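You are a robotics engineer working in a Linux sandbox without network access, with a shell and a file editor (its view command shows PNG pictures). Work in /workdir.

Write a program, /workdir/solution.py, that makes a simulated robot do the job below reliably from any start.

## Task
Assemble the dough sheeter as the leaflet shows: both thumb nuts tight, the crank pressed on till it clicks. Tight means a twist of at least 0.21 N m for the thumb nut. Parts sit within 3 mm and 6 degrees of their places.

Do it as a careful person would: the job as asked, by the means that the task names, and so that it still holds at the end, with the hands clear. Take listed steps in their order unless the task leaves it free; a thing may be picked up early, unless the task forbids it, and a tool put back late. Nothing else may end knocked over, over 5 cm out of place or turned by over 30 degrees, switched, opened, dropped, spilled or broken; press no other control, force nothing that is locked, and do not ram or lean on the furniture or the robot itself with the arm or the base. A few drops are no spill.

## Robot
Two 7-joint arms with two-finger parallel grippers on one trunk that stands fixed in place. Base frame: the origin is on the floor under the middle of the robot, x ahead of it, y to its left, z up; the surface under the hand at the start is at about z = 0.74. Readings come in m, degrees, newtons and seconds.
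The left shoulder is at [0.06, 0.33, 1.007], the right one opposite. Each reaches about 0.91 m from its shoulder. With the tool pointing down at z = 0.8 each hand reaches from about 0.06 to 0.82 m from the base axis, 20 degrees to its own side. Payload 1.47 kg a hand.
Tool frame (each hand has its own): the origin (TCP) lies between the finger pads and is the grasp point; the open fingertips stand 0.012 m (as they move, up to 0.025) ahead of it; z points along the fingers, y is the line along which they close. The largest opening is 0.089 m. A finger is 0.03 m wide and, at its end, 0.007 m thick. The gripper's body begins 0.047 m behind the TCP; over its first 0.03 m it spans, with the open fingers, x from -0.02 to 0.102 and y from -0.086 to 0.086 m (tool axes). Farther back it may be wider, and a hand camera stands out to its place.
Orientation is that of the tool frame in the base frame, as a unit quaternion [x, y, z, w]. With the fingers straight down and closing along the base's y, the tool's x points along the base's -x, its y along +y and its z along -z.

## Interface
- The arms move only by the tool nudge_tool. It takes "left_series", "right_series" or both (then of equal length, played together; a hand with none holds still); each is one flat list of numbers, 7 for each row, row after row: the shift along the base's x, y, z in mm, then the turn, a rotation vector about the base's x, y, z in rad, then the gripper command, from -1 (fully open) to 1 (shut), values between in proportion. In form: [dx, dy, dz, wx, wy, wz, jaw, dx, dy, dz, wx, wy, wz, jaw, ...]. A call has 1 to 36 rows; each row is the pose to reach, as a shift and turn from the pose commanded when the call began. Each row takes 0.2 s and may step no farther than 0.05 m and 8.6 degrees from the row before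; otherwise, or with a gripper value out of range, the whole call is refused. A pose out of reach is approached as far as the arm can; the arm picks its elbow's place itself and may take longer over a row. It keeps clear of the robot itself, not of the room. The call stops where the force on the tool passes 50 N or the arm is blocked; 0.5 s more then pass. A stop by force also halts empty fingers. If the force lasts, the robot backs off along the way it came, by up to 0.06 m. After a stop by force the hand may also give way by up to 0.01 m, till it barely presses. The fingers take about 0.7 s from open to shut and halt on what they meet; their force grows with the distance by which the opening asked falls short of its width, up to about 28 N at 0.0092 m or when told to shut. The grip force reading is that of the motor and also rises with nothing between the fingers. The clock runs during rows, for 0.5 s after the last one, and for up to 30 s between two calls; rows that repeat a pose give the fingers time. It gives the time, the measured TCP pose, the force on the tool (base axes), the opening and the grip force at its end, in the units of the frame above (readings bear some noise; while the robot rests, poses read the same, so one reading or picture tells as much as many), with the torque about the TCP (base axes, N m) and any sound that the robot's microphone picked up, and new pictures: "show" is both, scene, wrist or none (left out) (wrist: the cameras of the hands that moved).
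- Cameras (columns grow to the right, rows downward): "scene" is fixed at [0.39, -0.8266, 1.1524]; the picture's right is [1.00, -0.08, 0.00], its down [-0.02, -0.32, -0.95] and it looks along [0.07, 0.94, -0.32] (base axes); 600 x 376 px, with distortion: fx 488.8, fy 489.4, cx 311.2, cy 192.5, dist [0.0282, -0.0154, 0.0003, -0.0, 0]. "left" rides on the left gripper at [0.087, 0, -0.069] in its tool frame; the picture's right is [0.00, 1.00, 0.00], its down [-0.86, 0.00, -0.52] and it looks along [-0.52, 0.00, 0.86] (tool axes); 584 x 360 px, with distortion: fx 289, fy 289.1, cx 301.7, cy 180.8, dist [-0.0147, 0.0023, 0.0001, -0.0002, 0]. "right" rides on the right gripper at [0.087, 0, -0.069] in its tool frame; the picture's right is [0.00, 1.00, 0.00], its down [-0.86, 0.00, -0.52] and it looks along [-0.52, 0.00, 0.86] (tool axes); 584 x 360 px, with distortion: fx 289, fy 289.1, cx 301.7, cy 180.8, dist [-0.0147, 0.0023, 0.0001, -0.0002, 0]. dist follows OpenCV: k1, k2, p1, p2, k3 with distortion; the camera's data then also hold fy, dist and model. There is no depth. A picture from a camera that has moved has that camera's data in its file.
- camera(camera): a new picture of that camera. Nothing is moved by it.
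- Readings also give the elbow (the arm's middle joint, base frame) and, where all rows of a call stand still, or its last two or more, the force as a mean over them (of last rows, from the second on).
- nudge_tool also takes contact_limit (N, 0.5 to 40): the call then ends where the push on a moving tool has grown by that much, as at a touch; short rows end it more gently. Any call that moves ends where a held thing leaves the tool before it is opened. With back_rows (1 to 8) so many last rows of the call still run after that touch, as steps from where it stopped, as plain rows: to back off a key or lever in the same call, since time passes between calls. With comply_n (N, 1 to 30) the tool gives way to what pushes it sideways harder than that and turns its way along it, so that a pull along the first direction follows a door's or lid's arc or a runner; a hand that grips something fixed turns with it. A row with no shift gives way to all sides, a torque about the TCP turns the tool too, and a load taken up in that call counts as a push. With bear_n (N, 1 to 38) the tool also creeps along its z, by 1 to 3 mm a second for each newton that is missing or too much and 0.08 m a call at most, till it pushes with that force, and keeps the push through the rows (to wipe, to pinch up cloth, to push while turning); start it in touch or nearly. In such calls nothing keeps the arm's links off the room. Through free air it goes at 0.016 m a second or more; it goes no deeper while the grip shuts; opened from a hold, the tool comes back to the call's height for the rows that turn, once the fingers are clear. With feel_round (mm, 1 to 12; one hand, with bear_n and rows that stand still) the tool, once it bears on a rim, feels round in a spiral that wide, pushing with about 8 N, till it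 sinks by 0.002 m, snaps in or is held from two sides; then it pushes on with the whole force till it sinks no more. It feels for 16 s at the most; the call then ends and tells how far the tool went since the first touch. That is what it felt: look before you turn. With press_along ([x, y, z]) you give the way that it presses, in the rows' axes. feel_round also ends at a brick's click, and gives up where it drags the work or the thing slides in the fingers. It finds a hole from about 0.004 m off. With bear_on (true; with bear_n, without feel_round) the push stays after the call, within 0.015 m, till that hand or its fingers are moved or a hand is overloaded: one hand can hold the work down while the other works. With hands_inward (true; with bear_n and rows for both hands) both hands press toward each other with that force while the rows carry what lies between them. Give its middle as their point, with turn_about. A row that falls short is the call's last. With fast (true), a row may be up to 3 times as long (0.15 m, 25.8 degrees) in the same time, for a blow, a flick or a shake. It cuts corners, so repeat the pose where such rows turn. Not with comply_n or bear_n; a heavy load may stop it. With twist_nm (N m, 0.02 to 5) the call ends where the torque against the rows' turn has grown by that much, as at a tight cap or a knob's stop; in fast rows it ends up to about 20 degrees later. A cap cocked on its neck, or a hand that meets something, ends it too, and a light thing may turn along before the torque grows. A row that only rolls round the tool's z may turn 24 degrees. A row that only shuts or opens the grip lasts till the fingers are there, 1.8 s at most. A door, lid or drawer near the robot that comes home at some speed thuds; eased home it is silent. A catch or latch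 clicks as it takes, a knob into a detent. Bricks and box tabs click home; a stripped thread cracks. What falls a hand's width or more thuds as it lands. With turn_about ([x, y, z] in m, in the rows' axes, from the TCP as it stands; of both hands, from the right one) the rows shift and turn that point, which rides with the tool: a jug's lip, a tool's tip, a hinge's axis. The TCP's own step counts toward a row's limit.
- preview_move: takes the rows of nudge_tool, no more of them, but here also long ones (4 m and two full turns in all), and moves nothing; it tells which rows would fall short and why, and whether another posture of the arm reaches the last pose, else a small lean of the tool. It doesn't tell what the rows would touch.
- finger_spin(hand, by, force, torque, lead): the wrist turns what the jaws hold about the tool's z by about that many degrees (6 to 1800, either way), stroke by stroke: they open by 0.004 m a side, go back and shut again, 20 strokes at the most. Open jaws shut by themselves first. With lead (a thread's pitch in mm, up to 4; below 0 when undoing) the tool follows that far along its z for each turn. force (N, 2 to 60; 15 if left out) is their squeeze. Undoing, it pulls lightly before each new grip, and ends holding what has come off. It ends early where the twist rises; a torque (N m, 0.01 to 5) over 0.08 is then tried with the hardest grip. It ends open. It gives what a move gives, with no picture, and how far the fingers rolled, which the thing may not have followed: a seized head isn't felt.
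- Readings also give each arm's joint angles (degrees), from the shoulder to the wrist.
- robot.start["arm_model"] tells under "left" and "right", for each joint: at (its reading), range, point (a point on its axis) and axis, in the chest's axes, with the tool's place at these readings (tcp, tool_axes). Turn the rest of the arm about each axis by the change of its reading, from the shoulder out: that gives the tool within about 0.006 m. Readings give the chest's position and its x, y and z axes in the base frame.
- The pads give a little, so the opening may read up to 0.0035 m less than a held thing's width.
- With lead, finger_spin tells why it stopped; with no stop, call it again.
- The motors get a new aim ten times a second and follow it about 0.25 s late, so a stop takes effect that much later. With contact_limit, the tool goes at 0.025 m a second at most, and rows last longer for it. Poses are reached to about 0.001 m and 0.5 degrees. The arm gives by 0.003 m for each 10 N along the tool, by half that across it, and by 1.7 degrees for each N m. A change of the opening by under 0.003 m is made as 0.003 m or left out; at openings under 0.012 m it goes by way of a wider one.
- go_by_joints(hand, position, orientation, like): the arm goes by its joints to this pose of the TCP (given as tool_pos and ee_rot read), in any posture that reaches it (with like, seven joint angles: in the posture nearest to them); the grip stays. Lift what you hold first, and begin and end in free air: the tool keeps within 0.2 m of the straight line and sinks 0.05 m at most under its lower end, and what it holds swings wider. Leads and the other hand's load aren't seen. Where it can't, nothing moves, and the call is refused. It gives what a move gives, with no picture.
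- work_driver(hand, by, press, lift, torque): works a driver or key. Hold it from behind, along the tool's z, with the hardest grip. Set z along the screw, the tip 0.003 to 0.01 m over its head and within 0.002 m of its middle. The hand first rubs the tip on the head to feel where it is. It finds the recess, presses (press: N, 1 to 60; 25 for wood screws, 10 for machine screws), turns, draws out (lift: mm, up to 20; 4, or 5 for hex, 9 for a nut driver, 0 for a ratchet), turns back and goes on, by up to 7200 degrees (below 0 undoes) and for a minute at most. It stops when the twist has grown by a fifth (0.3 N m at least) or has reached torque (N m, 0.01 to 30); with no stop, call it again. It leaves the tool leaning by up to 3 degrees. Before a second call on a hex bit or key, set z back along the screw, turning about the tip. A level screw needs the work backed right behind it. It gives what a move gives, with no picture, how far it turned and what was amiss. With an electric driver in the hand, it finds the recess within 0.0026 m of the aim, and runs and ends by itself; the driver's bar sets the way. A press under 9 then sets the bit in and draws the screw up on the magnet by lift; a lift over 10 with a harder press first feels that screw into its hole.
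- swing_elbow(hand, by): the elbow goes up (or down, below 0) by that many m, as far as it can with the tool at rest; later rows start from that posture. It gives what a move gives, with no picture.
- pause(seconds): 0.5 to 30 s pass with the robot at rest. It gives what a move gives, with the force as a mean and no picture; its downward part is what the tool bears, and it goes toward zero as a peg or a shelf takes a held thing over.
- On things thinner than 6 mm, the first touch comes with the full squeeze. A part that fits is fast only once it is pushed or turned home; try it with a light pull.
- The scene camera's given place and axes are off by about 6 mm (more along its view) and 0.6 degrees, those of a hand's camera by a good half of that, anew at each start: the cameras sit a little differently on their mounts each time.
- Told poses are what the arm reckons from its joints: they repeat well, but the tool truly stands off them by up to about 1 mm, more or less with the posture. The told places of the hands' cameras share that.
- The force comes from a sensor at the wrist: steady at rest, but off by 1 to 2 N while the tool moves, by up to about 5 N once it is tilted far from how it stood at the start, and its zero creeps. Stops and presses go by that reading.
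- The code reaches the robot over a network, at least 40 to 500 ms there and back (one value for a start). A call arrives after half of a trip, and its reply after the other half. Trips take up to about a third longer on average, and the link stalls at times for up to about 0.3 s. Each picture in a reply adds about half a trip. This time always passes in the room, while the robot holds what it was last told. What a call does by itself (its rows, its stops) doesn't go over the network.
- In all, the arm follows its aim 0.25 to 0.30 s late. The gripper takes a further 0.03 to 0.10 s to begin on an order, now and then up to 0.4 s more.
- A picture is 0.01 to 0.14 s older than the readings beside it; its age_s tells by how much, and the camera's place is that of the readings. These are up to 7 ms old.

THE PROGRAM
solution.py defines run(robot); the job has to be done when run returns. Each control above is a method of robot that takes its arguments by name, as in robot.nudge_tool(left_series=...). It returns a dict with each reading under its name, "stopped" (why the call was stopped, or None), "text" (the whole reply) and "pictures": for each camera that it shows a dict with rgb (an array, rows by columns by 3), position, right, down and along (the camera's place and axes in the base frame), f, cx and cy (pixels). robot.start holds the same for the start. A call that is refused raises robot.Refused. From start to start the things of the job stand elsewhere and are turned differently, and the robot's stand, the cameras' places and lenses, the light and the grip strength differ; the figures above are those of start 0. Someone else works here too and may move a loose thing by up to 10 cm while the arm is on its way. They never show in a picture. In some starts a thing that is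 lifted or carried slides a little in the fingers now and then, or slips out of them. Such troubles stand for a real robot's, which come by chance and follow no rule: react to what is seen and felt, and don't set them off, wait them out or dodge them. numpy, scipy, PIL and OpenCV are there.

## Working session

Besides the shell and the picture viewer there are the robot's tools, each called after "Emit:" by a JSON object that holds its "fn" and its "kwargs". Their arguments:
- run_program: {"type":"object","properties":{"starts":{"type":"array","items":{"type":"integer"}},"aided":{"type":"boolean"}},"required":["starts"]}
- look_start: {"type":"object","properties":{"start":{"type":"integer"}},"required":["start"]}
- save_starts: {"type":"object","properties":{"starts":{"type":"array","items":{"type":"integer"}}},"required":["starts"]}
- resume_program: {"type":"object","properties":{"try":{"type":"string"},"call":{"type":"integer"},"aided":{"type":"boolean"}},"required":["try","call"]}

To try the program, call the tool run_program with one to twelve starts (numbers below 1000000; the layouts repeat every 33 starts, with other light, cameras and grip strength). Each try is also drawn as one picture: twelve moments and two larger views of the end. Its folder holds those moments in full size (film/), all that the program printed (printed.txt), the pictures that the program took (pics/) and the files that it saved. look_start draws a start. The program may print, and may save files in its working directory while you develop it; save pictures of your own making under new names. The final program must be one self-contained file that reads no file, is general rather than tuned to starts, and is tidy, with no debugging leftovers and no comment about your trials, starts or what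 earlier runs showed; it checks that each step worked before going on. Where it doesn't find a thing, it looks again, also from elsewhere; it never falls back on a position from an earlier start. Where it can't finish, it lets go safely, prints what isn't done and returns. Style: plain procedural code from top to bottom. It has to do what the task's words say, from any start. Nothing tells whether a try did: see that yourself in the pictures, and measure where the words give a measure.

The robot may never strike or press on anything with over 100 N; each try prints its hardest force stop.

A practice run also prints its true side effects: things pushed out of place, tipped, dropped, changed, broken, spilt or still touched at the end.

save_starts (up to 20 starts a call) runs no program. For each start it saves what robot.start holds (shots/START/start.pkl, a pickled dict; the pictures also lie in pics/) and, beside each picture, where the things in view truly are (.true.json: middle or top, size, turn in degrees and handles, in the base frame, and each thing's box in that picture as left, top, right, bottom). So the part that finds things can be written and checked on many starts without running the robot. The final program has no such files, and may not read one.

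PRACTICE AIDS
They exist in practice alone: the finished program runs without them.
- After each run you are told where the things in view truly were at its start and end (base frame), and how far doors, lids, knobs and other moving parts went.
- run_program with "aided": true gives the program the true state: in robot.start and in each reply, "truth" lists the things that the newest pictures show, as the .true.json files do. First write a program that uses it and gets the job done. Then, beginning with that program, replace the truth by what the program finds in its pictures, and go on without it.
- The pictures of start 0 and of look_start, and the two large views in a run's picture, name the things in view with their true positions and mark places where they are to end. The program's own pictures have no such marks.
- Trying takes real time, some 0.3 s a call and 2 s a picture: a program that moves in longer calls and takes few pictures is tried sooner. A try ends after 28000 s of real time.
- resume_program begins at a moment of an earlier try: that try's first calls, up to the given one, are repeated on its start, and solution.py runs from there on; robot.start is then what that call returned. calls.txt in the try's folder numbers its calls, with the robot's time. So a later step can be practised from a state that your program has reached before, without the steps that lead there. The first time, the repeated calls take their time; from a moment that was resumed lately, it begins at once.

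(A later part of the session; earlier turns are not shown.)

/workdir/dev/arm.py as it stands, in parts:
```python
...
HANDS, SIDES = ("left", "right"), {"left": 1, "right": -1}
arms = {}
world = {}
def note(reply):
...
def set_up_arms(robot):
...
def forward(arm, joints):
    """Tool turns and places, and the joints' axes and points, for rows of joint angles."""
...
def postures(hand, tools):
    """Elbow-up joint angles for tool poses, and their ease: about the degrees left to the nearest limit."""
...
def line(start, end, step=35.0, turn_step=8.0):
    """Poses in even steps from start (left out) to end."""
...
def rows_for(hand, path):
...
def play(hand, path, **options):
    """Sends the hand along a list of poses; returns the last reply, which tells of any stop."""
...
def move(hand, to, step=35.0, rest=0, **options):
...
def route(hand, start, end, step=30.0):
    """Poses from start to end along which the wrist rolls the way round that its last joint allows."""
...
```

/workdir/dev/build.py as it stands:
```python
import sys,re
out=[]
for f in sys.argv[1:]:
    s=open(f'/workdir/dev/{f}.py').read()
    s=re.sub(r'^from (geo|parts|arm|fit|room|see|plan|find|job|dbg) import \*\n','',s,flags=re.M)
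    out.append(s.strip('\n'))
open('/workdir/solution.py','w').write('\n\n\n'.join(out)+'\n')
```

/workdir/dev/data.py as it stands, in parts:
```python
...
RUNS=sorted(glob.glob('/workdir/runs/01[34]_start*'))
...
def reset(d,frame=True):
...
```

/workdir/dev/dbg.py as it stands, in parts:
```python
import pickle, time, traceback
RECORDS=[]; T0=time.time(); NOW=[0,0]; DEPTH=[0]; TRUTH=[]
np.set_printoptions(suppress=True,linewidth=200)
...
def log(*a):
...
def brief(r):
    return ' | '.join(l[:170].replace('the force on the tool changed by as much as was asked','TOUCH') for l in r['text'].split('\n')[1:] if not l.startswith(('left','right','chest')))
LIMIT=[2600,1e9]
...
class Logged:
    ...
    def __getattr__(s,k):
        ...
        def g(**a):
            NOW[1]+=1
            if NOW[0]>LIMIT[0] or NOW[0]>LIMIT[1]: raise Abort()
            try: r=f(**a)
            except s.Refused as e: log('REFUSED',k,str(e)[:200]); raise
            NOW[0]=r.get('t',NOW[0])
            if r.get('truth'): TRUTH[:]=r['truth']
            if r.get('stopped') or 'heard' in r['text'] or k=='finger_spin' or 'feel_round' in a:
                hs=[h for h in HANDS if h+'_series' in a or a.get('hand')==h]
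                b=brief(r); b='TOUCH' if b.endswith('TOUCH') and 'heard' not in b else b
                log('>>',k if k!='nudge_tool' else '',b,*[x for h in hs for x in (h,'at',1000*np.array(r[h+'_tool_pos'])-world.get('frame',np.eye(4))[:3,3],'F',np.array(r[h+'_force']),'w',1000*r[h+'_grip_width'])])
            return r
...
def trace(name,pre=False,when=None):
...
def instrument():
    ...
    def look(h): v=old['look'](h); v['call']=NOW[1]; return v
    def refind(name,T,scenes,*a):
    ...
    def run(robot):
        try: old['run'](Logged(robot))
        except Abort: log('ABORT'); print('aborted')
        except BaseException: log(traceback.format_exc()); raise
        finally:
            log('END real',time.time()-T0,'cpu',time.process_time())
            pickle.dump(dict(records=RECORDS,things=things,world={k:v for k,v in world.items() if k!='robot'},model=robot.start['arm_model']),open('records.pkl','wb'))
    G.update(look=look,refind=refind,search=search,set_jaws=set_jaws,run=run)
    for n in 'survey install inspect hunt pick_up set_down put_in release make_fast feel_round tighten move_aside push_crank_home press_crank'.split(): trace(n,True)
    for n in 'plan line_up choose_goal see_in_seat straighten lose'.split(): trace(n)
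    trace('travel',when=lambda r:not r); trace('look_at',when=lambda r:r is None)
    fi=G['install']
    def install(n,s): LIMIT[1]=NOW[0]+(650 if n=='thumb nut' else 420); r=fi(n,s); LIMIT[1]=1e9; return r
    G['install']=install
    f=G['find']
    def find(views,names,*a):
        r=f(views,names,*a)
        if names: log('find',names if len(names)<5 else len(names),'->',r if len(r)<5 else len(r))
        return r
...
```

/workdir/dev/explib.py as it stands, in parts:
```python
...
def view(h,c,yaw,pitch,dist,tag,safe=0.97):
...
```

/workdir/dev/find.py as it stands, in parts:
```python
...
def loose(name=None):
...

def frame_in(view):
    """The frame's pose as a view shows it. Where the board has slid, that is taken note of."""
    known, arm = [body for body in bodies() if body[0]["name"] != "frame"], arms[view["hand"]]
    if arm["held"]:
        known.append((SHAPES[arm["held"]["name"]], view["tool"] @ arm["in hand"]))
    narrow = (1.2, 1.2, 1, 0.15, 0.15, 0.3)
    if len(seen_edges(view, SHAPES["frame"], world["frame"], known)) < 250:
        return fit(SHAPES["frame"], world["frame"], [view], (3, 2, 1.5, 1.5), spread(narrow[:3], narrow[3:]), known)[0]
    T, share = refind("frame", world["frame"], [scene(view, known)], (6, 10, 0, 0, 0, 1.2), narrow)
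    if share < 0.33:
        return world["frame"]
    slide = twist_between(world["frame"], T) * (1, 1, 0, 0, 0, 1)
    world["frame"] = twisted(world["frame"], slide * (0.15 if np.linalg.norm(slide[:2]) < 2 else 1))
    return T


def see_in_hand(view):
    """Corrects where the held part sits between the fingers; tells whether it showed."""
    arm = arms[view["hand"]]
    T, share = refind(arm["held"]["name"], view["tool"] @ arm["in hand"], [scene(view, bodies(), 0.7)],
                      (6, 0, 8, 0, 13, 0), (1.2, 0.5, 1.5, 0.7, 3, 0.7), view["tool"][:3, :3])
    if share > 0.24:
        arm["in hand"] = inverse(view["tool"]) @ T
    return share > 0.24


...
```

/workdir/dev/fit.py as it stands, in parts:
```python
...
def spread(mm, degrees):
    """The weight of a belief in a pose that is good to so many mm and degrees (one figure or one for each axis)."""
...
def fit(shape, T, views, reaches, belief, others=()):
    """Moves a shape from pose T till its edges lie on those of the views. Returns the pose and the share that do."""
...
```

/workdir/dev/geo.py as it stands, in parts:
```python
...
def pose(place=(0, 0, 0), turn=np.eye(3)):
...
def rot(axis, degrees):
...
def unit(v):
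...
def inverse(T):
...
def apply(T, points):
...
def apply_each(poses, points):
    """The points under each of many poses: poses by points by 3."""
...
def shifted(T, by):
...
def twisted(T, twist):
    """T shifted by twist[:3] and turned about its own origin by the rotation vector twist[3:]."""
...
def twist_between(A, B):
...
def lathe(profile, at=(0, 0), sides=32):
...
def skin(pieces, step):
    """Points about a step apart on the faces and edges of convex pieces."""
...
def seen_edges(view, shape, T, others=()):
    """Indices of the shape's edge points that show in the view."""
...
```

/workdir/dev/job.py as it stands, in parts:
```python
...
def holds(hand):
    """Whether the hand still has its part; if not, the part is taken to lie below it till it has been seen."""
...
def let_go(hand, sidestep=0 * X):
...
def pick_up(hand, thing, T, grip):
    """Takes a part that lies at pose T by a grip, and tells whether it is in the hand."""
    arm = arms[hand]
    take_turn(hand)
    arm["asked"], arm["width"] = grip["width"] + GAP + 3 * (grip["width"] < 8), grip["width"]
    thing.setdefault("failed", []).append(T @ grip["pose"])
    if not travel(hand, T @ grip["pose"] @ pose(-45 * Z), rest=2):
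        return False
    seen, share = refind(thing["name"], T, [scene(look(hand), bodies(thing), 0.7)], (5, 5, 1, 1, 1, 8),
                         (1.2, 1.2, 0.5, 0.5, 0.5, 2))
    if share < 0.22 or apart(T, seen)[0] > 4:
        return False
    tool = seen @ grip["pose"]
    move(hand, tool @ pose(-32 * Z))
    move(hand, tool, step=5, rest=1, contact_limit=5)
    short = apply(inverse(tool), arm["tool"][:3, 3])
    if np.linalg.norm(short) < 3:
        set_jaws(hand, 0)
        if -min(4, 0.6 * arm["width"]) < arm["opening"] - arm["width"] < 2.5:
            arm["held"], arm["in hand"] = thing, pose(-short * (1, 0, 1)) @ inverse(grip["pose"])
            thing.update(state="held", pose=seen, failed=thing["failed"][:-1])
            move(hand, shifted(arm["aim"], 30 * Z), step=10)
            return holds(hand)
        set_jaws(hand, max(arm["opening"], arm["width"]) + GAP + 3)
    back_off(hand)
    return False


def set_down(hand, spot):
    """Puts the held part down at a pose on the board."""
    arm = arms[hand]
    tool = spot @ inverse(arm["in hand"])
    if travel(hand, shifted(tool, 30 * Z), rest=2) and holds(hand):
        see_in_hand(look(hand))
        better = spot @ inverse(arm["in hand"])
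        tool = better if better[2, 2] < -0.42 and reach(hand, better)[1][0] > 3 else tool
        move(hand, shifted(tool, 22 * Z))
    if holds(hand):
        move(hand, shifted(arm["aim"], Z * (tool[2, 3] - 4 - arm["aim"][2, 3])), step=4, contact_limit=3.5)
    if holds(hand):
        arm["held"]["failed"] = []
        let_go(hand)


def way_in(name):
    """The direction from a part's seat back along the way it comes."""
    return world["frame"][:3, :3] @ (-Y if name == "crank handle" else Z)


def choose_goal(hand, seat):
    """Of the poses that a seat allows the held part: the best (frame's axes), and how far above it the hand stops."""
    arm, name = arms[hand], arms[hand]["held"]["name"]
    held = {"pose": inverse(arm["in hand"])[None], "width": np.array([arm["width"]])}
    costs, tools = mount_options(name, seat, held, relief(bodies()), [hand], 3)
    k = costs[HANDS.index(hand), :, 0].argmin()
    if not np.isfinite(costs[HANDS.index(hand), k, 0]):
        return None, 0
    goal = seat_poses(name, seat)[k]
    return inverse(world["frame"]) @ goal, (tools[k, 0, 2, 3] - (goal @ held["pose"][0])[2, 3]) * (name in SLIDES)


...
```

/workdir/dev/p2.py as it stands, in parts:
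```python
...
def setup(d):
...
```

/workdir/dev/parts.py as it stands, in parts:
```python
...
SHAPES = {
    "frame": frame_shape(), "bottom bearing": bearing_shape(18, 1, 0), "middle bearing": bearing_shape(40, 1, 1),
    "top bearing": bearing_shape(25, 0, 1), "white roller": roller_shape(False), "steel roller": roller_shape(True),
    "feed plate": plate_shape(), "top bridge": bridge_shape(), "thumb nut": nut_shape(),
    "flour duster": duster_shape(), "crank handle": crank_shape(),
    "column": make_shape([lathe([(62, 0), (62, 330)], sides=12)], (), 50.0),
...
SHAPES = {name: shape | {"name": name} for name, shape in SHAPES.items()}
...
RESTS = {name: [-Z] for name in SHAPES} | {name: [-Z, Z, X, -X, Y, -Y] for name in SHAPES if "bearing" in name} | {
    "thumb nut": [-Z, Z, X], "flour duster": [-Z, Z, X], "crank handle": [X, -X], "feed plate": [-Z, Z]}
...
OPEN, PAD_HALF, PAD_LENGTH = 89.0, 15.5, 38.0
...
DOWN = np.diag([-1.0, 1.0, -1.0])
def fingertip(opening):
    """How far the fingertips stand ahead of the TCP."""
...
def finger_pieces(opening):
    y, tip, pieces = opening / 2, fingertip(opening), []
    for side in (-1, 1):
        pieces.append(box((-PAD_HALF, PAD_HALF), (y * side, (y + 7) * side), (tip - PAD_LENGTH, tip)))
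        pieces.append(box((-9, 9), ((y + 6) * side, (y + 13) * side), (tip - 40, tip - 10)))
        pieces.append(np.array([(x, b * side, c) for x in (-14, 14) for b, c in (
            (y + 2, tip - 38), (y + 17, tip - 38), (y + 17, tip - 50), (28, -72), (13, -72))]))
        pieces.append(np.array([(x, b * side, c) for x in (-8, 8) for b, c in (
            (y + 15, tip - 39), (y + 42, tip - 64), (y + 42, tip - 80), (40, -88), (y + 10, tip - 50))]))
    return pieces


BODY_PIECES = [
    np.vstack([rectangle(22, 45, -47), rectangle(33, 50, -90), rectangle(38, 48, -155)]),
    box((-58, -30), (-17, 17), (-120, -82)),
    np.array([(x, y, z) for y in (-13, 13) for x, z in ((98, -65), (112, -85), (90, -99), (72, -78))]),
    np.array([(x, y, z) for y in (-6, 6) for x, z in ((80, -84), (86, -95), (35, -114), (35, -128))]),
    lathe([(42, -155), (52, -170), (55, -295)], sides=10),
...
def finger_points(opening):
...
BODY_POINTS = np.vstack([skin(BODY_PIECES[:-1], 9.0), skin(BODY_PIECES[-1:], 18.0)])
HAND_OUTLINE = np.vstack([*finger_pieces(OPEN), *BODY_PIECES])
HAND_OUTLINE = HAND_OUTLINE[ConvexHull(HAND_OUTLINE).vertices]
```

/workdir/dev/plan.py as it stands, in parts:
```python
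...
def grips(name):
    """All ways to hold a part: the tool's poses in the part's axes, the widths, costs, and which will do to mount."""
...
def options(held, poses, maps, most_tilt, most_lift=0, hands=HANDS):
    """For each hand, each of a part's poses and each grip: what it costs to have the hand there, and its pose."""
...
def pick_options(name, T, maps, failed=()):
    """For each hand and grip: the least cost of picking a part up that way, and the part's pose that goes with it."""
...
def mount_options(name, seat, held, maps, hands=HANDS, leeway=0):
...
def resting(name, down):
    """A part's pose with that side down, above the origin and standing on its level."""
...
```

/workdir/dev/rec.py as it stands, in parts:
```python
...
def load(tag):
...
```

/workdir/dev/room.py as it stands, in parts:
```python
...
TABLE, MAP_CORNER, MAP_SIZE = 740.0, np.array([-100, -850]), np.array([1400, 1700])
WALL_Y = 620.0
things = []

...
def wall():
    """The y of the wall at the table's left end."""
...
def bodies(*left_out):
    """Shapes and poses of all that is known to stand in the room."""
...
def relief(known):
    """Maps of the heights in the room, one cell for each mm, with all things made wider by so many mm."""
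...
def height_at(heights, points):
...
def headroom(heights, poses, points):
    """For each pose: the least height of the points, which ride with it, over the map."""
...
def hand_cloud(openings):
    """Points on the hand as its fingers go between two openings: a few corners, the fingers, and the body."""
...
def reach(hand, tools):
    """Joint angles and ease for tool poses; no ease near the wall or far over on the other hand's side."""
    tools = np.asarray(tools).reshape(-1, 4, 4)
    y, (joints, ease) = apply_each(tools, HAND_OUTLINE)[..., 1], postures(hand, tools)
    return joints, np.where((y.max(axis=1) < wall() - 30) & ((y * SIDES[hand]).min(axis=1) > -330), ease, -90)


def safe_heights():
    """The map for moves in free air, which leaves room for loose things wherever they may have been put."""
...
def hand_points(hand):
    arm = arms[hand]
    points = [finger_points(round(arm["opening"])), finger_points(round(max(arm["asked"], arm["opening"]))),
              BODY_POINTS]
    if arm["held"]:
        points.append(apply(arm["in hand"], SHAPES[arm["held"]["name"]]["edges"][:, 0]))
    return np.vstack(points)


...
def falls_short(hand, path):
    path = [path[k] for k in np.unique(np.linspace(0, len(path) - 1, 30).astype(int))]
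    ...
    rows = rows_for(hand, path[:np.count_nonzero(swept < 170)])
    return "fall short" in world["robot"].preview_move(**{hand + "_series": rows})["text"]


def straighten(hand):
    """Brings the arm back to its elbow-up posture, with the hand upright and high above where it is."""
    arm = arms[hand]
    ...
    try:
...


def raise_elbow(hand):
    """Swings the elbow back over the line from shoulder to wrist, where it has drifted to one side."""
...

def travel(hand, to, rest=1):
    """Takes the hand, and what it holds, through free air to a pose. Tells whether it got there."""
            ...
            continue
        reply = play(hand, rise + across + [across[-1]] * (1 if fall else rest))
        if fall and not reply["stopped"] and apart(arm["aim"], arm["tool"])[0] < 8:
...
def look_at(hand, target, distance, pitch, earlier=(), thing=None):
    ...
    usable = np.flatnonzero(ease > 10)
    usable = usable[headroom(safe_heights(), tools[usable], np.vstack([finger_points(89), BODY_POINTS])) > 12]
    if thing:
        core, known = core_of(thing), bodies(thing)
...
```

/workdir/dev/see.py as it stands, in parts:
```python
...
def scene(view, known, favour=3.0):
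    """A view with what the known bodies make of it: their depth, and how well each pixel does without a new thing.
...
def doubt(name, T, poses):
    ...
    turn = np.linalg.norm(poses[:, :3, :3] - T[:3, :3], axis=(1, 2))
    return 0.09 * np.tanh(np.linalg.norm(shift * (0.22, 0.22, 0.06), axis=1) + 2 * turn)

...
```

```bash
cd /workdir/dev; export OMP_NUM_THREADS=1 OPENBLAS_NUM_THREADS=1; python3 p2.py > ../tmp/plan_before.txt 2>&1; mkdir -p v18; cp *.py v18/; python3 - <<'E'
def sub(f,a,b):
    s=open(f).read(); assert s.count(a)==1,(f,a,s.count(a)); open(f,'w').write(s.replace(a,b))
sub('parts.py',"""            (y + 15, tip - 39), (y + 42, tip - 64), (y + 42, tip - 80), (40, -88), (y + 10, tip - 50))]))""",
"""            (y + 15, tip - 39), (knuckle, tip - 62), (knuckle, tip - 80), (40, -88), (y + 10, tip - 50))]))""")
sub('parts.py',"""    y, tip, pieces = opening / 2, fingertip(opening), []""","""    y, knuckle, tip, pieces = opening / 2, 54 + 0.38 * opening, fingertip(opening), []""")
sub('parts.py',"""HAND_OUTLINE = np.vstack([*finger_pieces(OPEN), *BODY_PIECES])
""","""# The room that the wrist may take up, on whichever side of the hand it lies.
WRIST_POINTS = skin([lathe([(125, -205), (125, -290)], sides=12)], 25.0)
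HAND_OUTLINE = np.vstack([*finger_pieces(OPEN), *BODY_PIECES])
""")
sub('room.py',"""    \"\"\"Joint angles and ease for tool poses; no ease near the wall or far over on the other hand's side.\"\"\"
    tools = np.asarray(tools).reshape(-1, 4, 4)
    y, (joints, ease) = apply_each(tools, HAND_OUTLINE)[..., 1], postures(hand, tools)
    return joints, np.where((y.max(axis=1) < wall() - 30) & ((y * SIDES[hand]).min(axis=1) > -330), ease, -90)
""","""    \"\"\"Joint angles and ease for tool poses; no ease where the arm comes near the wall, the frame or the other arm.\"\"\"
    tools = np.asarray(tools).reshape(-1, 4, 4)
    outline, (joints, ease) = apply_each(tools, HAND_OUTLINE), postures(hand, tools)
    _, _, axes, points = forward(arms[hand], joints)
    forearm = points[:, 4, None] - np.arange(0, 341, 85)[:, None] * axes[:, 4, None]
    other, frame = arms[HANDS[hand == "left"]]["points"][0], world["frame"][:3, 3]
    clear = (outline[..., 1].max(axis=1) < wall() - 30) & ((outline[..., 1] * SIDES[hand]).min(axis=1) > -330)
    clear &= np.maximum(forearm[:, 0, 1] + 125, points[:, 3, 1] + ELBOW_BULK + 15) < wall()
    clear &= np.linalg.norm((outline - other)[..., :2], axis=2).min(axis=1) > 135
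    clear &= np.linalg.norm((forearm - other)[..., :2], axis=2).min(axis=1) > 215
    clear &= np.linalg.norm(np.maximum(abs(forearm - frame) - (60, 100, 150), 0), axis=2).min(axis=1) > 95
    return joints, np.where(clear, ease, -90)
""")
sub('room.py',"WALL_Y = 620.0\n","WALL_Y, ELBOW_BULK = 620.0, 145.0\n")
sub('room.py',"""              BODY_POINTS]
    if arm["held"]:""","""              BODY_POINTS, WRIST_POINTS]
    if arm["held"]:""")
sub('room.py',"""    usable = usable[headroom(safe_heights(), tools[usable], np.vstack([finger_points(89), BODY_POINTS])) > 12]
""","""    points = np.vstack([finger_points(89), BODY_POINTS, WRIST_POINTS])
    usable = usable[headroom(safe_heights(), tools[usable], points) > 12]
""")
s=open('room.py').read(); a=s.index('def straighten'); b=s.index('def raise_elbow')
s=s[:a]+'''def by_joints(hand, to):
    """Takes the hand to a pose in the elbow-up posture; near the wall, the elbow leans away from it."""
    arm, like = arms[hand], postures(hand, to)[0][0]
    if wall() - arm["points"][0, 1] < 330:
        like[[0, 2]] += (-22, 22)
    try:
        note(world["robot"].go_by_joints(hand=hand, position=list(to[:3, 3] / 1000), like=list(like),
                                         orientation=list(Rotation.from_matrix(to[:3, :3]).as_quat())))
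        arm["aim"] = arm["tool"]
    except world["robot"].Refused:
        raise_elbow(hand)


def straighten(hand):
    """Brings the arm back to its elbow-up posture, with the hand upright and high above where it is."""
    arm = arms[hand]
    outward = arm["tool"][:2, 3] - arm["points"][0, :2]
    place = arm["points"][0, :2] + unit(outward) * np.clip(np.linalg.norm(outward), 300, 480)
    place[1] = min(place[1], wall() - 280)
    high = shifted(arm["aim"], Z * max(0, 1080 - arm["aim"][2, 3]))
    glide(hand, line(arm["aim"], high) + line(high, shifted(high, Y * min(0, wall() - 280 - high[1, 3]))))
    by_joints(hand, pose((*place, 1100), rot(Z, np.degrees(np.arctan2(outward[1], outward[0])) + 180) @ DOWN))


'''+s[b:]
a=s.index('def travel')
s=s[:a]+'''def glide(hand, path):
    """Plays a path through free air in stretches so short that the elbow can't drift against the wall."""
    arm, reply = arms[hand], {"stopped": None}
    while path and not reply["stopped"]:
        if wall() - arm["elbow"][1] < ELBOW_BULK + 25:
            here = arm["aim"]
            move(hand, shifted(here, 50 * Z))
            by_joints(hand, arm["aim"])
            move(hand, here)
        room = wall() - arm["elbow"][1] - ELBOW_BULK
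        if room < -10:
            return {"stopped": "the elbow is at the wall"}
        count = max(2, int(room / 10))
        reply, path = play(hand, path[:count]), path[count:]
    return reply


'''+s[a:]
s=s.replace("reply = play(hand, rise + across + [across[-1]] * (1 if fall else rest))","reply = glide(hand, rise + across + [across[-1]] * (1 if fall else rest))")
open('room.py','w').write(s)
sub('see.py',"""    return 0.09 * np.tanh(np.linalg.norm(shift * (0.22, 0.22, 0.06), axis=1) + 2 * turn)""",
"""    return 0.09 * np.tanh(np.linalg.norm(shift * (0.22, 0.22, 0.06), axis=1)) + 0.12 * np.tanh(4 * turn)""")
s=open('find.py').read(); a=s.index('def frame_in'); b=s.index('def see_in_hand')
s=s[:a]+'''def frame_in(view):
    """The frame's pose as a view shows it, or else the bridge on it. Where the board has slid, that is noted."""
    arm, narrow = arms[view["hand"]], (1.2, 1.2, 1, 0.15, 0.15, 0.3)
    held = [(SHAPES[arm["held"]["name"]], view["tool"] @ arm["in hand"])] if arm["held"] else []
    bridges = [thing for thing in things if thing["name"] == "top bridge" and thing["state"] == "mounted"]
    for name, seat, enough in [("frame", np.eye(4), 250)] + [("top bridge", thing["seat"], 90) for thing in bridges]:
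        known = held + [body for body in bodies() if body[0]["name"] != name]
        if len(seen_edges(view, SHAPES[name], world["frame"] @ seat, known)) >= enough:
            T, share = refind(name, world["frame"] @ seat, [scene(view, known)], (6, 10, 0, 0, 0, 1.2), narrow)
            if share > 0.33:
                slide = twist_between(world["frame"], T @ inverse(seat)) * (1, 1, 0, 0, 0, 1)
                world["frame"] = twisted(world["frame"], slide * np.clip(np.linalg.norm(slide[:2]) / 2.5, 0.15, 1))
                return T @ inverse(seat)
    known = held + [body for body in bodies() if body[0]["name"] != "frame"]
    return fit(SHAPES["frame"], world["frame"], [view], (3, 2, 1.5, 1.5), spread(narrow[:3], narrow[3:]), known)[0]


'''+s[b:]
open('find.py','w').write(s)
s=open('job.py').read(); a=s.index('def set_down'); b=s.index('def way_in')
s=s[:a]+'''def grip_in_use(hand):
    return {"pose": inverse(arms[hand]["in hand"])[None], "width": np.array([arms[hand]["width"]])}


def lower_onto(hand, spot):
    """Lowers the held part to a pose on the board, and tells whether it stands there."""
    arm = arms[hand]
    tool = spot @ inverse(arm["in hand"])
    if not (travel(hand, shifted(tool, 30 * Z), rest=2) and holds(hand)):
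        return False
    see_in_hand(look(hand))
    better = spot @ inverse(arm["in hand"])
    tool = better if better[2, 2] < -0.42 and reach(hand, better)[1][0] > 3 else tool
    move(hand, shifted(tool, 22 * Z))
    move(hand, shifted(tool, -4 * Z), step=4, contact_limit=3.5)
    return arm["tool"][2, 3] < tool[2, 3] + 9


def other_spot(hand, tried):
    """An open place where the held part can be set down as it is held, if possible the same way up as before."""
    name, maps = arms[hand]["held"]["name"], relief(bodies())
    poses = np.array([pose(spot, rot(Z, yaw)) @ resting(name, down) for down in RESTS[name]
                      for spot, _ in free_spots(name, maps) for yaw in range(0, 360, 30)] + [tried[0]])
    costs = options(grip_in_use(hand), poses, maps, 65, 8, [hand])[0][HANDS.index(hand), :, 0]
    costs += 2 * np.linalg.norm(poses[:, 2, :3] - tried[0][2, :3], axis=1)
    for spot in tried:
        costs += 10 * (np.linalg.norm(poses[:, :2, 3] - spot[:2, 3], axis=1) < 100)
    return poses[costs.argmin()] if np.isfinite(costs.min()) else tried[0]


def set_down(hand, spot):
    """Puts the held part down at a pose on the board or, where that doesn't work, in another open place."""
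    arm, tried = arms[hand], [spot]
    while not lower_onto(hand, tried[-1]) and holds(hand):
        if len(tried) > 3:
            move(hand, shifted(arm["aim"], Z * (TABLE - arm["aim"][2, 3])), step=5, contact_limit=3.5)
            break
        tried.append(other_spot(hand, tried))
    if holds(hand):
        arm["held"]["failed"] = []
        let_go(hand)


'''+s[b:]
open('job.py','w').write(s)
sub('job.py',"""    arm, name = arms[hand], arms[hand]["held"]["name"]
    held = {"pose": inverse(arm["in hand"])[None], "width": np.array([arm["width"]])}
""","""    name, held = arms[hand]["held"]["name"], grip_in_use(hand)
""")
sub('job.py',"""    if not travel(hand, T @ grip["pose"] @ pose(-45 * Z), rest=2):
        return False""","""    if not travel(hand, T @ grip["pose"] @ pose(-45 * Z), rest=2):
        thing["failed"] += thing["failed"][-1:] * 2
        return False""")
sub('dbg.py',"""            if r.get('truth'): TRUTH[:]=r['truth']
""","""            if r.get('truth'): TRUTH[:]=r['truth']
            if 'left_elbow' in r:
                POSTURES.append((NOW[1],k,*[np.array(r[h+q]) for h in HANDS for q in ('_joint angles','_elbow')]))
                if 'frame' in world and wall()-1000*r['left_elbow'][1]<ELBOW_BULK+8: log('ELBOW',wall()-1000*r['left_elbow'][1])
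""")
sub('dbg.py',"RECORDS=[];","RECORDS=[]; POSTURES=[];")
sub('dbg.py',"dict(records=RECORDS,","dict(records=RECORDS,postures=POSTURES,")
sub('dbg.py',"""if not l.startswith(('left','right','chest')))""","""if not l.startswith(('left','right','chest','head pan'))).replace('; the commanded pose now lies on the row\\'s line, as far along as the tool got','').replace('; the commanded pose is now the measured one','')""")
sub('dbg.py',"if r.get('stopped') or 'heard' in r['text']","if r.get('stopped') or 'leant' in r['text'] or 'heard' in r['text']")
sub('dbg.py',"'plan line_up choose_goal see_in_seat straighten lose'","'plan line_up choose_goal see_in_seat straighten lose by_joints other_spot'")
sub('dbg.py',"""    trace('travel',when""","""    fs=G['falls_short']
    def falls_short(h,p):
        r=fs(h,p)
        if r: log('falls_short',h,arms[h]['joints'],p[-1],LAST[0][:260].replace('\\n',' | '))
        return r
    G['falls_short']=falls_short
    trace('travel',when""")
sub('dbg.py',"""            NOW[0]=r.get('t',NOW[0])
""","""            NOW[0]=r.get('t',NOW[0]); LAST[0]=r['text']
""")
sub('dbg.py',"DEPTH=[0];","DEPTH=[0]; LAST=[''];")
E
python3 p2.py > ../tmp/plan_after.txt 2>&1; grep -c "NO PLAN" ../tmp/plan_{before,after}.txt; grep -c spot ../tmp/plan_{before,after}.txt; python3 - <<'E'
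import re
for f in ('before','after'):
    t=open(f'/workdir/tmp/plan_{f}.txt').read(); c=[float(x) for x in re.findall(r' c(-?[\d.]+) w',t)]
    print(f,len(c),sum(c)/len(c))
E
grep -B1 "NO PLAN" ../tmp/plan_after.txt | cut -c1-200; tail -3 ../tmp/plan_after.txt | cut -c1-200
```

```text
Still running in the background as job /tmp/bash_jobs.1000/0855ae91ca79 (pid 5478).
```

```bash
cat /tmp/bash_jobs.1000/0855ae91ca79/std{out,err} | cut -c1-200; cd /workdir/tmp; python3 - <<'E'
import re
def parse(f):
    out={}; cur=None; k=0
    for blk in re.split(r'\n(?===|  [a-z])',open(f).read()):
        if blk.startswith('=='): cur=blk.split()[1]; k=0; continue
        k+=1; out[cur,k]=blk
    return out
a,b=parse('plan_before.txt'),parse('plan_after.txt')
for key in a:
    if key in b:
        ca=[float(x) for x in re.findall(r' c(-?[\d.]+) w',a[key])]; cb=[float(x) for x in re.findall(r' c(-?[\d.]+) w',b[key])]
        if len(ca)!=len(cb) or (ca and cb[0]-ca[0]>1.5): print(key,a[key].split(':')[0],ca,cb)
E
```

```text
../tmp/plan_before.txt:0
../tmp/plan_after.txt:4
../tmp/plan_before.txt:37
../tmp/plan_after.txt:39
before 246 3.535365853658537
after 244 3.8672131147540982
       [0.5s] r c2.4 w23 gc0.6 tip[ 0  0 -6] tilt0 => lift38 tilt0 x[ 1 -0  0]
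  white roller at[ 19 281  26] up1.0: NO PLAN
--
  bottom bearing at[-119  320    9] up1.0: [0.4s] l c4.0 w23 gc1.1 tip[-1  0 -2] tilt15 => lift14 tilt15 x[ 1  -0  -0.3]
  bottom bearing at[-199  185   -1] up-0.0: NO PLAN
--
  bottom bearing at[-79 287   8] up1.0: [0.4s] l c4.5 w23 gc1.1 tip[-1  0 -2] tilt15 => lift37 tilt15 x[ 1  -0  -0.3]
  white roller at[ 19 280  27] up1.0: NO PLAN
--
  top bearing at[-130  105   11] up1.0: [0.5s] r c1.2 w23 gc0.8 tip[ 0  0 -6] tilt0 => lift1 tilt0 x[ 1 -0  0]
  top bearing at[-217  231   -1] up-0.0: NO PLAN
  thumb nut at[  72 -165    8] up1.0: [4.1s] l c-0.3 w27 gc0.1 tip[ 4  0 -6] tilt0 => lift0 tilt0 x[ 0.5 -0.9 -0 ]
  crank handle at[-123 -185   11] up0.0: [0.2s] r c3.4 w10 gc0.6 tip[ -4 -17 -26] tilt15 => lift-0 tilt0 x[1 0 0]
  flour duster at[-57 178  28] up1.0: [7.2s] r c0.1 w37 gc0.1 tip[ -0   0 -12] tilt0 => lift0 tilt0 x[-0.5  0.9  0 ]
('55', 8)   top bearing at[-95 154  12] up1.0 [1.1] [3.0]
('33', 3)   white roller at[ 19 281  27] up1.0 [0.9] [4.6]
('33', 10)   feed plate at[-105 -340   19] up1.0 [0.5] [3.6]
('39', 8)   top bearing at[-51 149  12] up1.0 [1.5] [3.1]
('39', 12)   thumb nut at[-191  271   -2] up0.9 [5.0] [8.9, -0.4]
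('39', 13)   thumb nut at[-198  118    1] up0.0 [4.4] [7.8, 4.8]
('40', 2)   bottom bearing at[-194  148    2] up0.9 [7.9, 2.0] [11.6, 2.4]
('40', 3)   white roller at[ 19 281  26] up1.0 [1.2] []
('43', 3)   white roller at[ 20 280  26] up0.9 [0.3] [2.1]
('49', 2)   bottom bearing at[-199  185   -1] up-0.0 [30.7, 9.3, 1.6] []
('49', 3)   white roller at[ 19 280  26] up1.0 [0.3] [2.5]
('49', 5)   middle bearing at[169 101  -1] up0.0 [10.0, 0.5] [26.3, 8.3, 1.1]
('54', 3)   white roller at[ 19 280  27] up1.0 [0.4] [2.1]
('54', 12)   thumb nut at[173  32  -4] up-1.0 [11.8, 4.8] [29.9, 6.4, -0.4]
('57', 1)   bottom bearing at[-194   22    2] up0.9 [3.5] [5.2]
('57', 3)   white roller at[ 19 280  27] up1.0 [1.2] []
('57', 4)   middle bearing at[-75 152  20] up1.0 [3.1] [7.4, 1.2]
('57', 12)   thumb nut at[-191  133   -2] up0.9 [3.3] [6.0]
('61', 13)   thumb nut at[-197  174    1] up0.0 [4.6] [7.0]
('63', 13)   thumb nut at[-198  191    0] up0.0 [4.8] [6.7, 4.2]
('64', 3)   white roller at[ 20 281  25] up1.0 [0.9] [2.8]
('64', 8)   top bearing at[-217  231   -1] up-0.0 [28.3, 9.6, 2.2] []
```

```bash
cd /workdir/dev; export OMP_NUM_THREADS=1 OPENBLAS_NUM_THREADS=1; cat > p4.py <<'E'
from p2 import *
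np.set_printoptions(precision=0,suppress=True,linewidth=200)
r=[r for r in RUNS if r[-2:]=='40'][0]; d=load(r); reset(d); setup(d)
for hand in HANDS:
  for p in ((19,281,45),(0,0,76)):
    for t in (90,270):
        tool=world['frame']@pose(p,rot(Z,t)@DOWN); j,e=postures(hand,tool); _,_,axes,points=forward(arms[hand],j)
        print(hand,p,t,j,e,reach(hand,tool)[1],points[0,3],points[0,4],axes[0,4]*100)
things.extend(pickle.load(open(f'../tmp/found40.pkl','rb'))); th=loose('white roller')[0]; maps=relief(bodies(th))
g=grips('white roller'); print(len(g['cost']))
print(pick_options('white roller',th['pose'],maps)[0].min(axis=1), mount_options('white roller',pose((0,0,58)),g,maps)[0].min(axis=(1,2)))
tool=world['frame']@pose((0,0,76),rot(Z,90)@DOWN); c,f,b=hand_cloud((36,45))
for pts in (c,f,b):
    P=apply(tool,pts); h=P[:,2]-height_at(maps[1],P); k=h.argmin(); print(h[k],pts[k],P[k]-world['frame'][:3,3])
E
python3 p4.py
```

```text
left (19, 281, 45) 90 [[ -12.    4.    0.  145.    0.   32. -102.]] [23.] [23.] [ 130.  345. 1296.] [ 370.  395. 1045.] [-51. -11.  85.]
left (19, 281, 45) 270 [[-12.   4.   0. 145.   0.  32.  78.]] [23.] [23.] [ 130.  345. 1296.] [ 370.  395. 1045.] [-51. -11.  85.]
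left (0, 0, 76) 90 [[ 29.   3.   0. 139.   0.  38. -61.]] [29.] [-90.] [ 119.  298. 1297.] [ 359.  166. 1076.] [-54.  30.  79.]
left (0, 0, 76) 270 [[ 29.   3.   0. 139.   0.  38. 119.]] [29.] [-90.] [ 119.  298. 1297.] [ 359.  166. 1076.] [-54.  30.  79.]
right (19, 281, 45) 90 [[ 63.  79.   0.  20.  -0.  76. 153.]] [-90.] [-90.] [ 197.  -66. 1011.] [ 358.  245. 1033.] [ 45.  88. -16.]
right (19, 281, 45) 270 [[ 63.  79.   0.  20.  -0.  76. -27.]] [-90.] [-90.] [ 197.  -66. 1011.] [ 358.  245. 1033.] [ 45.  88. -16.]
right (0, 0, 76) 90 [[ 52.  31.   0.  98.  -0.  51. 142.]] [33.] [33.] [ 182. -176. 1231.] [ 378.   70. 1076.] [ 48.  61. -63.]
right (0, 0, 76) 270 [[ 52.  31.   0.  98.  -0.  51. -38.]] [49.] [49.] [ 182. -176. 1231.] [ 378.   70. 1076.] [ 48.  61. -63.]
1676
[ 1. inf] [inf  0.]
37.93507100411637 [ 16. -18.  24.] [ 18. -15.  52.]
28.806196607320658 [ -4. -46. -22.] [46.  4. 98.]
24.49981933302604 [ 85. -13. -72.] [ 13. -85. 148.]
```

```bash
cd /workdir/dev; export OMP_NUM_THREADS=1 OPENBLAS_NUM_THREADS=1; python3 - <<'E'
def sub(f,a,b):
    s=open(f).read(); assert s.count(a)==1,(f,a,s.count(a)); open(f,'w').write(s.replace(a,b))
sub('room.py',"""    forearm = points[:, 4, None] - np.arange(0, 341, 85)[:, None] * axes[:, 4, None]
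""","""    to_elbow = axes[:, 4] * ((points[:, 3] - points[:, 4]) * axes[:, 4]).sum(axis=1, keepdims=True)
    forearm = points[:, 4, None] + np.linspace(0, 1, 5)[:, None] * to_elbow[:, None]
""")
E
cat > cmp.py <<'E'
import re
def parse(f):
    out={}; cur=None; k=0
    for blk in re.split(r'\n(?===|  [a-z])',open(f).read()):
        if blk.startswith('=='): cur=blk.split()[1]; k=0; continue
        k+=1; out[cur,k]=blk
    return out
a,b=parse('/workdir/tmp/plan_before.txt'),parse('/workdir/tmp/plan_after.txt')
for key in a:
    if key in b:
        ca=[float(x) for x in re.findall(r' c(-?[\d.]+) w',a[key])]; cb=[float(x) for x in re.findall(r' c(-?[\d.]+) w',b[key])]
        if len(ca)!=len(cb) or (ca and cb[0]-ca[0]>1.5): print(key,a[key].split(':')[0],ca,cb)
E
timeout 570 python3 p2.py > ../tmp/plan_after.txt 2>&1; python3 cmp.py
```

```text
('39', 8)   top bearing at[-51 149  12] up1.0 [1.5] [3.1]
('39', 12)   thumb nut at[-191  271   -2] up0.9 [5.0] [8.7, -0.4]
('39', 13)   thumb nut at[-198  118    1] up0.0 [4.4] [7.7, 5.0]
('40', 2)   bottom bearing at[-194  148    2] up0.9 [7.9, 2.0] [11.4, 2.4]
('49', 5)   middle bearing at[169 101  -1] up0.0 [10.0, 0.5] [26.3, 8.8, 0.5]
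('57', 1)   bottom bearing at[-194   22    2] up0.9 [3.5] [5.2]
('57', 12)   thumb nut at[-191  133   -2] up0.9 [3.3] [6.0]
('61', 13)   thumb nut at[-197  174    1] up0.0 [4.6] [7.0]
('63', 13)   thumb nut at[-198  191    0] up0.0 [4.8] [6.9, 0.0]
('64', 8)   top bearing at[-217  231   -1] up-0.0 [28.3, 9.6, 2.2] []
```

```bash
cd /workdir/dev; export OMP_NUM_THREADS=1 OPENBLAS_NUM_THREADS=1; grep -A3 "at\[-217" ../tmp/plan_before.txt | cut -c1-150; grep -h "pick_up: left thumb nut<-189" ../runs/018_start72/log.txt | cut -c1-220; cat > p4.py <<'E'
from p2 import *
np.set_printoptions(precision=0,suppress=True,linewidth=200)
r=[r for r in RUNS if r[-2:]=='64'][0]; d=load(r); reset(d); setup(d)
print(arms['left']['range'].T, world['frame'][:3,3])
for hand in HANDS:
  for R in (np.eye(3),rot(Y,20),rot(Y,-20),rot(X,20),rot(X,-20)):
    for t in (0,90,180,270):
        tool=world['frame']@pose((-217,231,20),R@rot(Z,t)@DOWN); j,e=postures(hand,tool); _,_,axes,points=forward(arms[hand],j)
        if t==180 or (R==np.eye(3)).all(): print(hand,tool[:3,2]*10,t,j,e,reach(hand,tool)[1],points[0,3],points[0,4])
E
python3 p4.py; cat > x3.py <<'E'
from job import *
def run(robot):
    np.set_printoptions(suppress=True,precision=0,linewidth=200)
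    set_up_arms(robot)
    def P(x,y,z,t,R=np.eye(3)): return pose((x,y,z),R@rot(Z,t)@DOWN)
    def ask(h,T):
        a=arms[h]; p=route(h,a['aim'],shifted(T,(0,0,a['aim'][2,3]-T[2,3])))[1:]; p=p[::-1][::3][::-1]; p+=line(p[-1],T,40)
        t=robot.preview_move(**{h+'_series':rows_for(h,p)})['text']
        print(h,T[:3,3],T[:3,2]*10,T[:3,0]*10,postures(h,T)[0][0],len(p),'OK' if 'fall short' not in t else t[:330].replace('\n',' | '))
    play('right',route('right',arms['right']['aim'],P(330,-480,1090,180))[1:])
    play('left',route('left',arms['left']['aim'],P(400,300,1000,160))[1:])
    for place in ((208,261),(190,300),(235,302),(200,200)):
        for t,R in ((160,np.eye(3)),(250,np.eye(3)),(70,np.eye(3)),(0,np.eye(3)),(160,rot(Y,20)),(160,rot(Y,-15))): ask('left',P(*place,770,t,R))
    play('left',route('left',arms['left']['aim'],P(330,480,1090,180))[1:])
    play('right',route('right',arms['right']['aim'],P(400,0,1000,230))[1:])
    for place in ((208,261),(235,240),(235,200),(200,150)):
        for t,R in ((250,np.eye(3)),(160,np.eye(3)),(340,np.eye(3)),(250,rot(X,30)),(250,rot(Y,-25))): ask('right',P(*place,770,t,R))
E
python3 build.py geo parts arm x3
```

```text
  top bearing at[-217  231   -1] up-0.0: [5.0s] r c28.3 w25 gc0.8 tip[-0 -8  0] tilt0 -> spot[-140   50] up0 tilt0
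       [5.4s] r c9.6 w34 gc1.7 tip[ 0 -1  2] tilt30 -> spot[-140  150] up1 tilt60
       [0.5s] r c2.2 w23 gc0.8 tip[ 0  0 -6] tilt0 => lift11 tilt0 x[-1 -0 -0]
  feed plate at[   0 -339   19] up1.0: [0.2s] r c1.7 w4 gc0.6 tip[ 0 58  7] tilt0 => lift0 tilt0 x[ 1 -0  0]
 849 1699  pick_up: left thumb nut<-189.4 272.7 -1.5|11 -23 -51>s0.59 <-189.4 272.7 -1.5|10 -24 -44> grip(w27 c1.0 tip[-8.2 0.0 12.7] z[-0.9 0.0 -0.5])
[[-175. -116. -175.   -3. -175.  -95. -175.]
 [ 175.  118.  175.  181.  175.  178.  175.]] [425.  30. 752.]
left [ -0.   0. -10.] 0 [[  25.  -49.    0.  190.   -0.   39. -155.]] [-22.] [-22.] [-109.  410. 1239.] [ 139.  293. 1020.]
left [ -0.   0. -10.] 90 [[ 25. -49.   0. 190.  -0.  39. -65.]] [-22.] [-22.] [-109.  410. 1239.] [ 139.  293. 1020.]
left [ -0.   0. -10.] 180 [[ 25. -49.   0. 190.  -0.  39.  25.]] [-22.] [-22.] [-108.  410. 1239.] [ 140.  293. 1020.]
left [ -0.   0. -10.] 270 [[ 25. -49.   0. 190.  -0.  39. 115.]] [-22.] [-22.] [-108.  409. 1239.] [ 140.  293. 1020.]
left [-3.  0. -9.] 180 [[ 19. -20.   0. 173.   9.  47.  12.]] [-5.] [-5.] [   9.  347. 1300.] [ 223.  275. 1030.]
left [ 3.  0. -9.] 180 [[ 36. -64.   0. 201. -20.  30.  52.]] [-90.] [-90.] [-134.  471. 1183.] [ 99. 301. 983.]
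left [-0.  3. -9.] 180 [[ 41. -27.   0. 179. -22.  44.  59.]] [-11.] [-11.] [  -6.  387. 1291.] [ 169.  237. 1027.]
left [-0. -3. -9.] 180 [[  5. -54.   0. 193.  30.  43. -17.]] [-25.] [-25.] [-146.  349. 1221.] [ 136.  323. 1012.]
right [ -0.   0. -10.] 0 [[  76.   40.    0.   93.    0.   47. -104.]] [45.] [-90.] [ 116. -108. 1197.] [ 190.  186. 1019.]
right [ -0.   0. -10.] 90 [[ 76.  40.   0.  93.   0.  47. 166.]] [9.] [-90.] [ 116. -108. 1197.] [ 190.  186. 1019.]
right [ -0.   0. -10.] 180 [[76. 40.  0. 93.  0. 47. 76.]] [45.] [-90.] [ 116. -108. 1197.] [ 190.  186. 1019.]
right [ -0.   0. -10.] 270 [[ 76.  40.   0.  93.   0.  47. -14.]] [45.] [-90.] [ 116. -108. 1197.] [ 190.  186. 1019.]
right [-3.  0. -9.] 180 [[70. 46.  0. 83. 22. 60. 57.]] [55.] [-90.] [ 145.  -99. 1174.] [ 254.  196. 1019.]
right [ 3.  0. -9.] 180 [[ 81.  39.   0.  96. -29.  45. 102.]] [43.] [-90.] [  94. -106. 1200.] [ 139.  186. 1010.]
right [-0.  3. -9.] 180 [[ 76.  33.   0. 113.  19.  15.  59.]] [13.] [-90.] [ 108. -133. 1224.] [169. 115. 982.]
right [-0. -3. -9.] 180 [[78. 59.  0. 58. -4. 83. 79.]] [30.] [-90.] [ 120.  -59. 1114.] [ 193.  274. 1030.]
```

Emit:
{"fn": "run_program", "kwargs": {"starts": [64], "aided": true}}

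```text
start 64: the program ran to its end; ended at 34 s after 49 calls; force stops 0; side effects: none; picture: runs/022_start64/film.png
truly, at the start (base frame, m): bottom bearing middle [0.36, 0.306, 0.761], turned -167.0 degrees; bottom bearing middle [0.57, 0.211, 0.755], turned -136.0 degrees; middle bearing middle [0.581, 0.057, 0.751], turned -136.0 degrees; middle bearing middle [0.462, 0.18, 0.772], turned -77.0 degrees; top bearing middle [0.295, 0.136, 0.765], turned 124.0 degrees; top bearing middle [0.208, 0.259, 0.751], turned -129.0 degrees; white roller middle [0.444, 0.31, 0.779], turned 0.0 degrees; steel roller middle [0.514, 0.299, 0.779], turned 0.0 degrees; feed plate middle [0.425, -0.31, 0.772], turned -90.0 degrees; feed plate middle [0.307, -0.407, 0.765], turned -105.0 degrees; top bridge middle [0.518, -0.27, 0.77], turned -90.0 degrees; flour duster middle [0.368, 0.208, 0.78], turned 58.0 degrees; thumb nut middle [0.497, -0.136, 0.76], turned 178.0 degrees; thumb nut middle [0.552, -0.032, 0.76], turned 25.0 degrees; crank handle middle [0.303, -0.155, 0.763], turned 0.0 degrees; sheeter frame middle [0.425, 0.03, 0.825], turned -90.0 degrees
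truly, at the end (base frame, m): bottom bearing middle [0.36, 0.306, 0.761], turned -167.0 degrees; bottom bearing middle [0.57, 0.211, 0.755], turned -136.0 degrees; middle bearing middle [0.581, 0.057, 0.751], turned -136.0 degrees; middle bearing middle [0.462, 0.18, 0.772], turned -77.0 degrees; top bearing middle [0.295, 0.136, 0.765], turned 124.0 degrees; top bearing middle [0.208, 0.259, 0.751], turned -129.0 degrees; white roller middle [0.444, 0.31, 0.779], turned 0.0 degrees; steel roller middle [0.514, 0.299, 0.779], turned 0.0 degrees; feed plate middle [0.425, -0.31, 0.772], turned -90.0 degrees; feed plate middle [0.307, -0.407, 0.765], turned -105.0 degrees; top bridge middle [0.518, -0.27, 0.77], turned -90.0 degrees; flour duster middle [0.368, 0.208, 0.78], turned 58.0 degrees; thumb nut middle [0.497, -0.136, 0.76], turned 178.0 degrees; thumb nut middle [0.552, -0.032, 0.76], turned 25.0 degrees; crank handle middle [0.303, -0.155, 0.763], turned 0.0 degrees; sheeter frame middle [0.425, 0.03, 0.825], turned -90.0 degrees
 7: the arm would meet the other arm; short by 0.038 m and 0.0 degrees; no clear posture reaches the last pose from here; it does with the tool turned by [-6.0, 14.0, 0.0] degrees about the base axes)
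right [208. 261. 770.] [ 0.  5. -9.] [3. 8. 5.] [ 80.  34.   0. 114.  64.   5. -52.] 10 OK
right [208. 261. 770.] [ 4.  0. -9.] [3. 9. 1.] [ 83.  40.   0.  96. -35.  46.  38.] 10 right hand would fall short: row 5, 6, 7, 8, 9, 10 (row 5: the arm would meet the other arm; short by 0.036 m and 0.0 degrees; no clear posture reaches the last pose from here; it does with the tool turned by [5.0, 14.0, 2.0] degrees about the base axes)
right [235. 240. 770.] [  0.   0. -10.] [3. 9. 0.] [73. 38.  0. 96.  0. 45.  3.] 10 OK
right [235. 240. 770.] [  0.   0. -10.] [ 9. -3.  0.] [73. 38.  0. 97.  0. 45. 93.] 10 OK
right [235. 240. 770.] [  0.   0. -10.] [-9.  3.  0.] [ 73.  38.   0.  97.   0.  45. -87.] 11 OK
right [235. 240. 770.] [ 0.  5. -9.] [3. 8. 5.] [ 77.  32.   0. 116.  69.   7. -60.] 10 OK
right [235. 240. 770.] [ 4.  0. -9.] [3. 9. 1.] [ 80.  38.   0. 101. -37.  43.  38.] 10 right hand would fall short: row 10 (row 10: the arm would meet the other arm; short by 0.028 m and 0.0 degrees; no clear posture reaches the last pose from here; it does with the tool turned by [5.0, 14.0, 2.0] degrees about the base axes)
right [235. 200. 770.] [  0.   0. -10.] [3. 9. 0.] [ 72.  32.   0. 107.   0.  41.   2.] 9 OK
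right [235. 200. 770.] [  0.   0. -10.] [ 9. -3.  0.] [ 72.  32.   0. 107.   0.  41.  92.] 9 OK
right [235. 200. 770.] [  0.   0. -10.] [-9.  3.  0.] [ 72.  32.   0. 107.   0.  41. -88.] 11 OK
right [235. 200. 770.] [ 0.  5. -9.] [3. 8. 5.] [ 76.  28.   0. 122.  81.   7. -73.] 9 OK
right [235. 200. 770.] [ 4.  0. -9.] [3. 9. 1.] [ 78.  32.   0. 111. -40.  40.  40.] 9 OK
right [200. 150. 770.] [  0.   0. -10.] [3. 9. 0.] [ 74.  24.   0. 122.   0.  35.   4.] 9 OK
right [200. 150. 770.] [  0.   0. -10.] [ 9. -3.  0.] [ 74.  24.   0. 122.   0.  35.  94.] 9 OK
right [200. 150. 770.] [  0.   0. -10.] [-9.  3.  0.] [ 74.  24.   0. 122.   0.  35. -86.] 11 OK
right [200. 150. 770.] [ 0.  5. -9.] [3. 8. 5.] [ 80.  21.   0. 130. 102.   5. -91.] 9 OK
right [200. 150. 770.] [ 4.  0. -9.] [3. 9. 1.] [ 81.  24.   0. 123. -44.  37.  47.] 9 right hand would fall short: row 9 (row 9: the arm would meet the robot's body; short by 0.008 m and 0.0 degrees; no clear posture reaches the last pose from here; it does with the tool turned by [5.0, 14.0, 2.0] degrees about the base axes)
```

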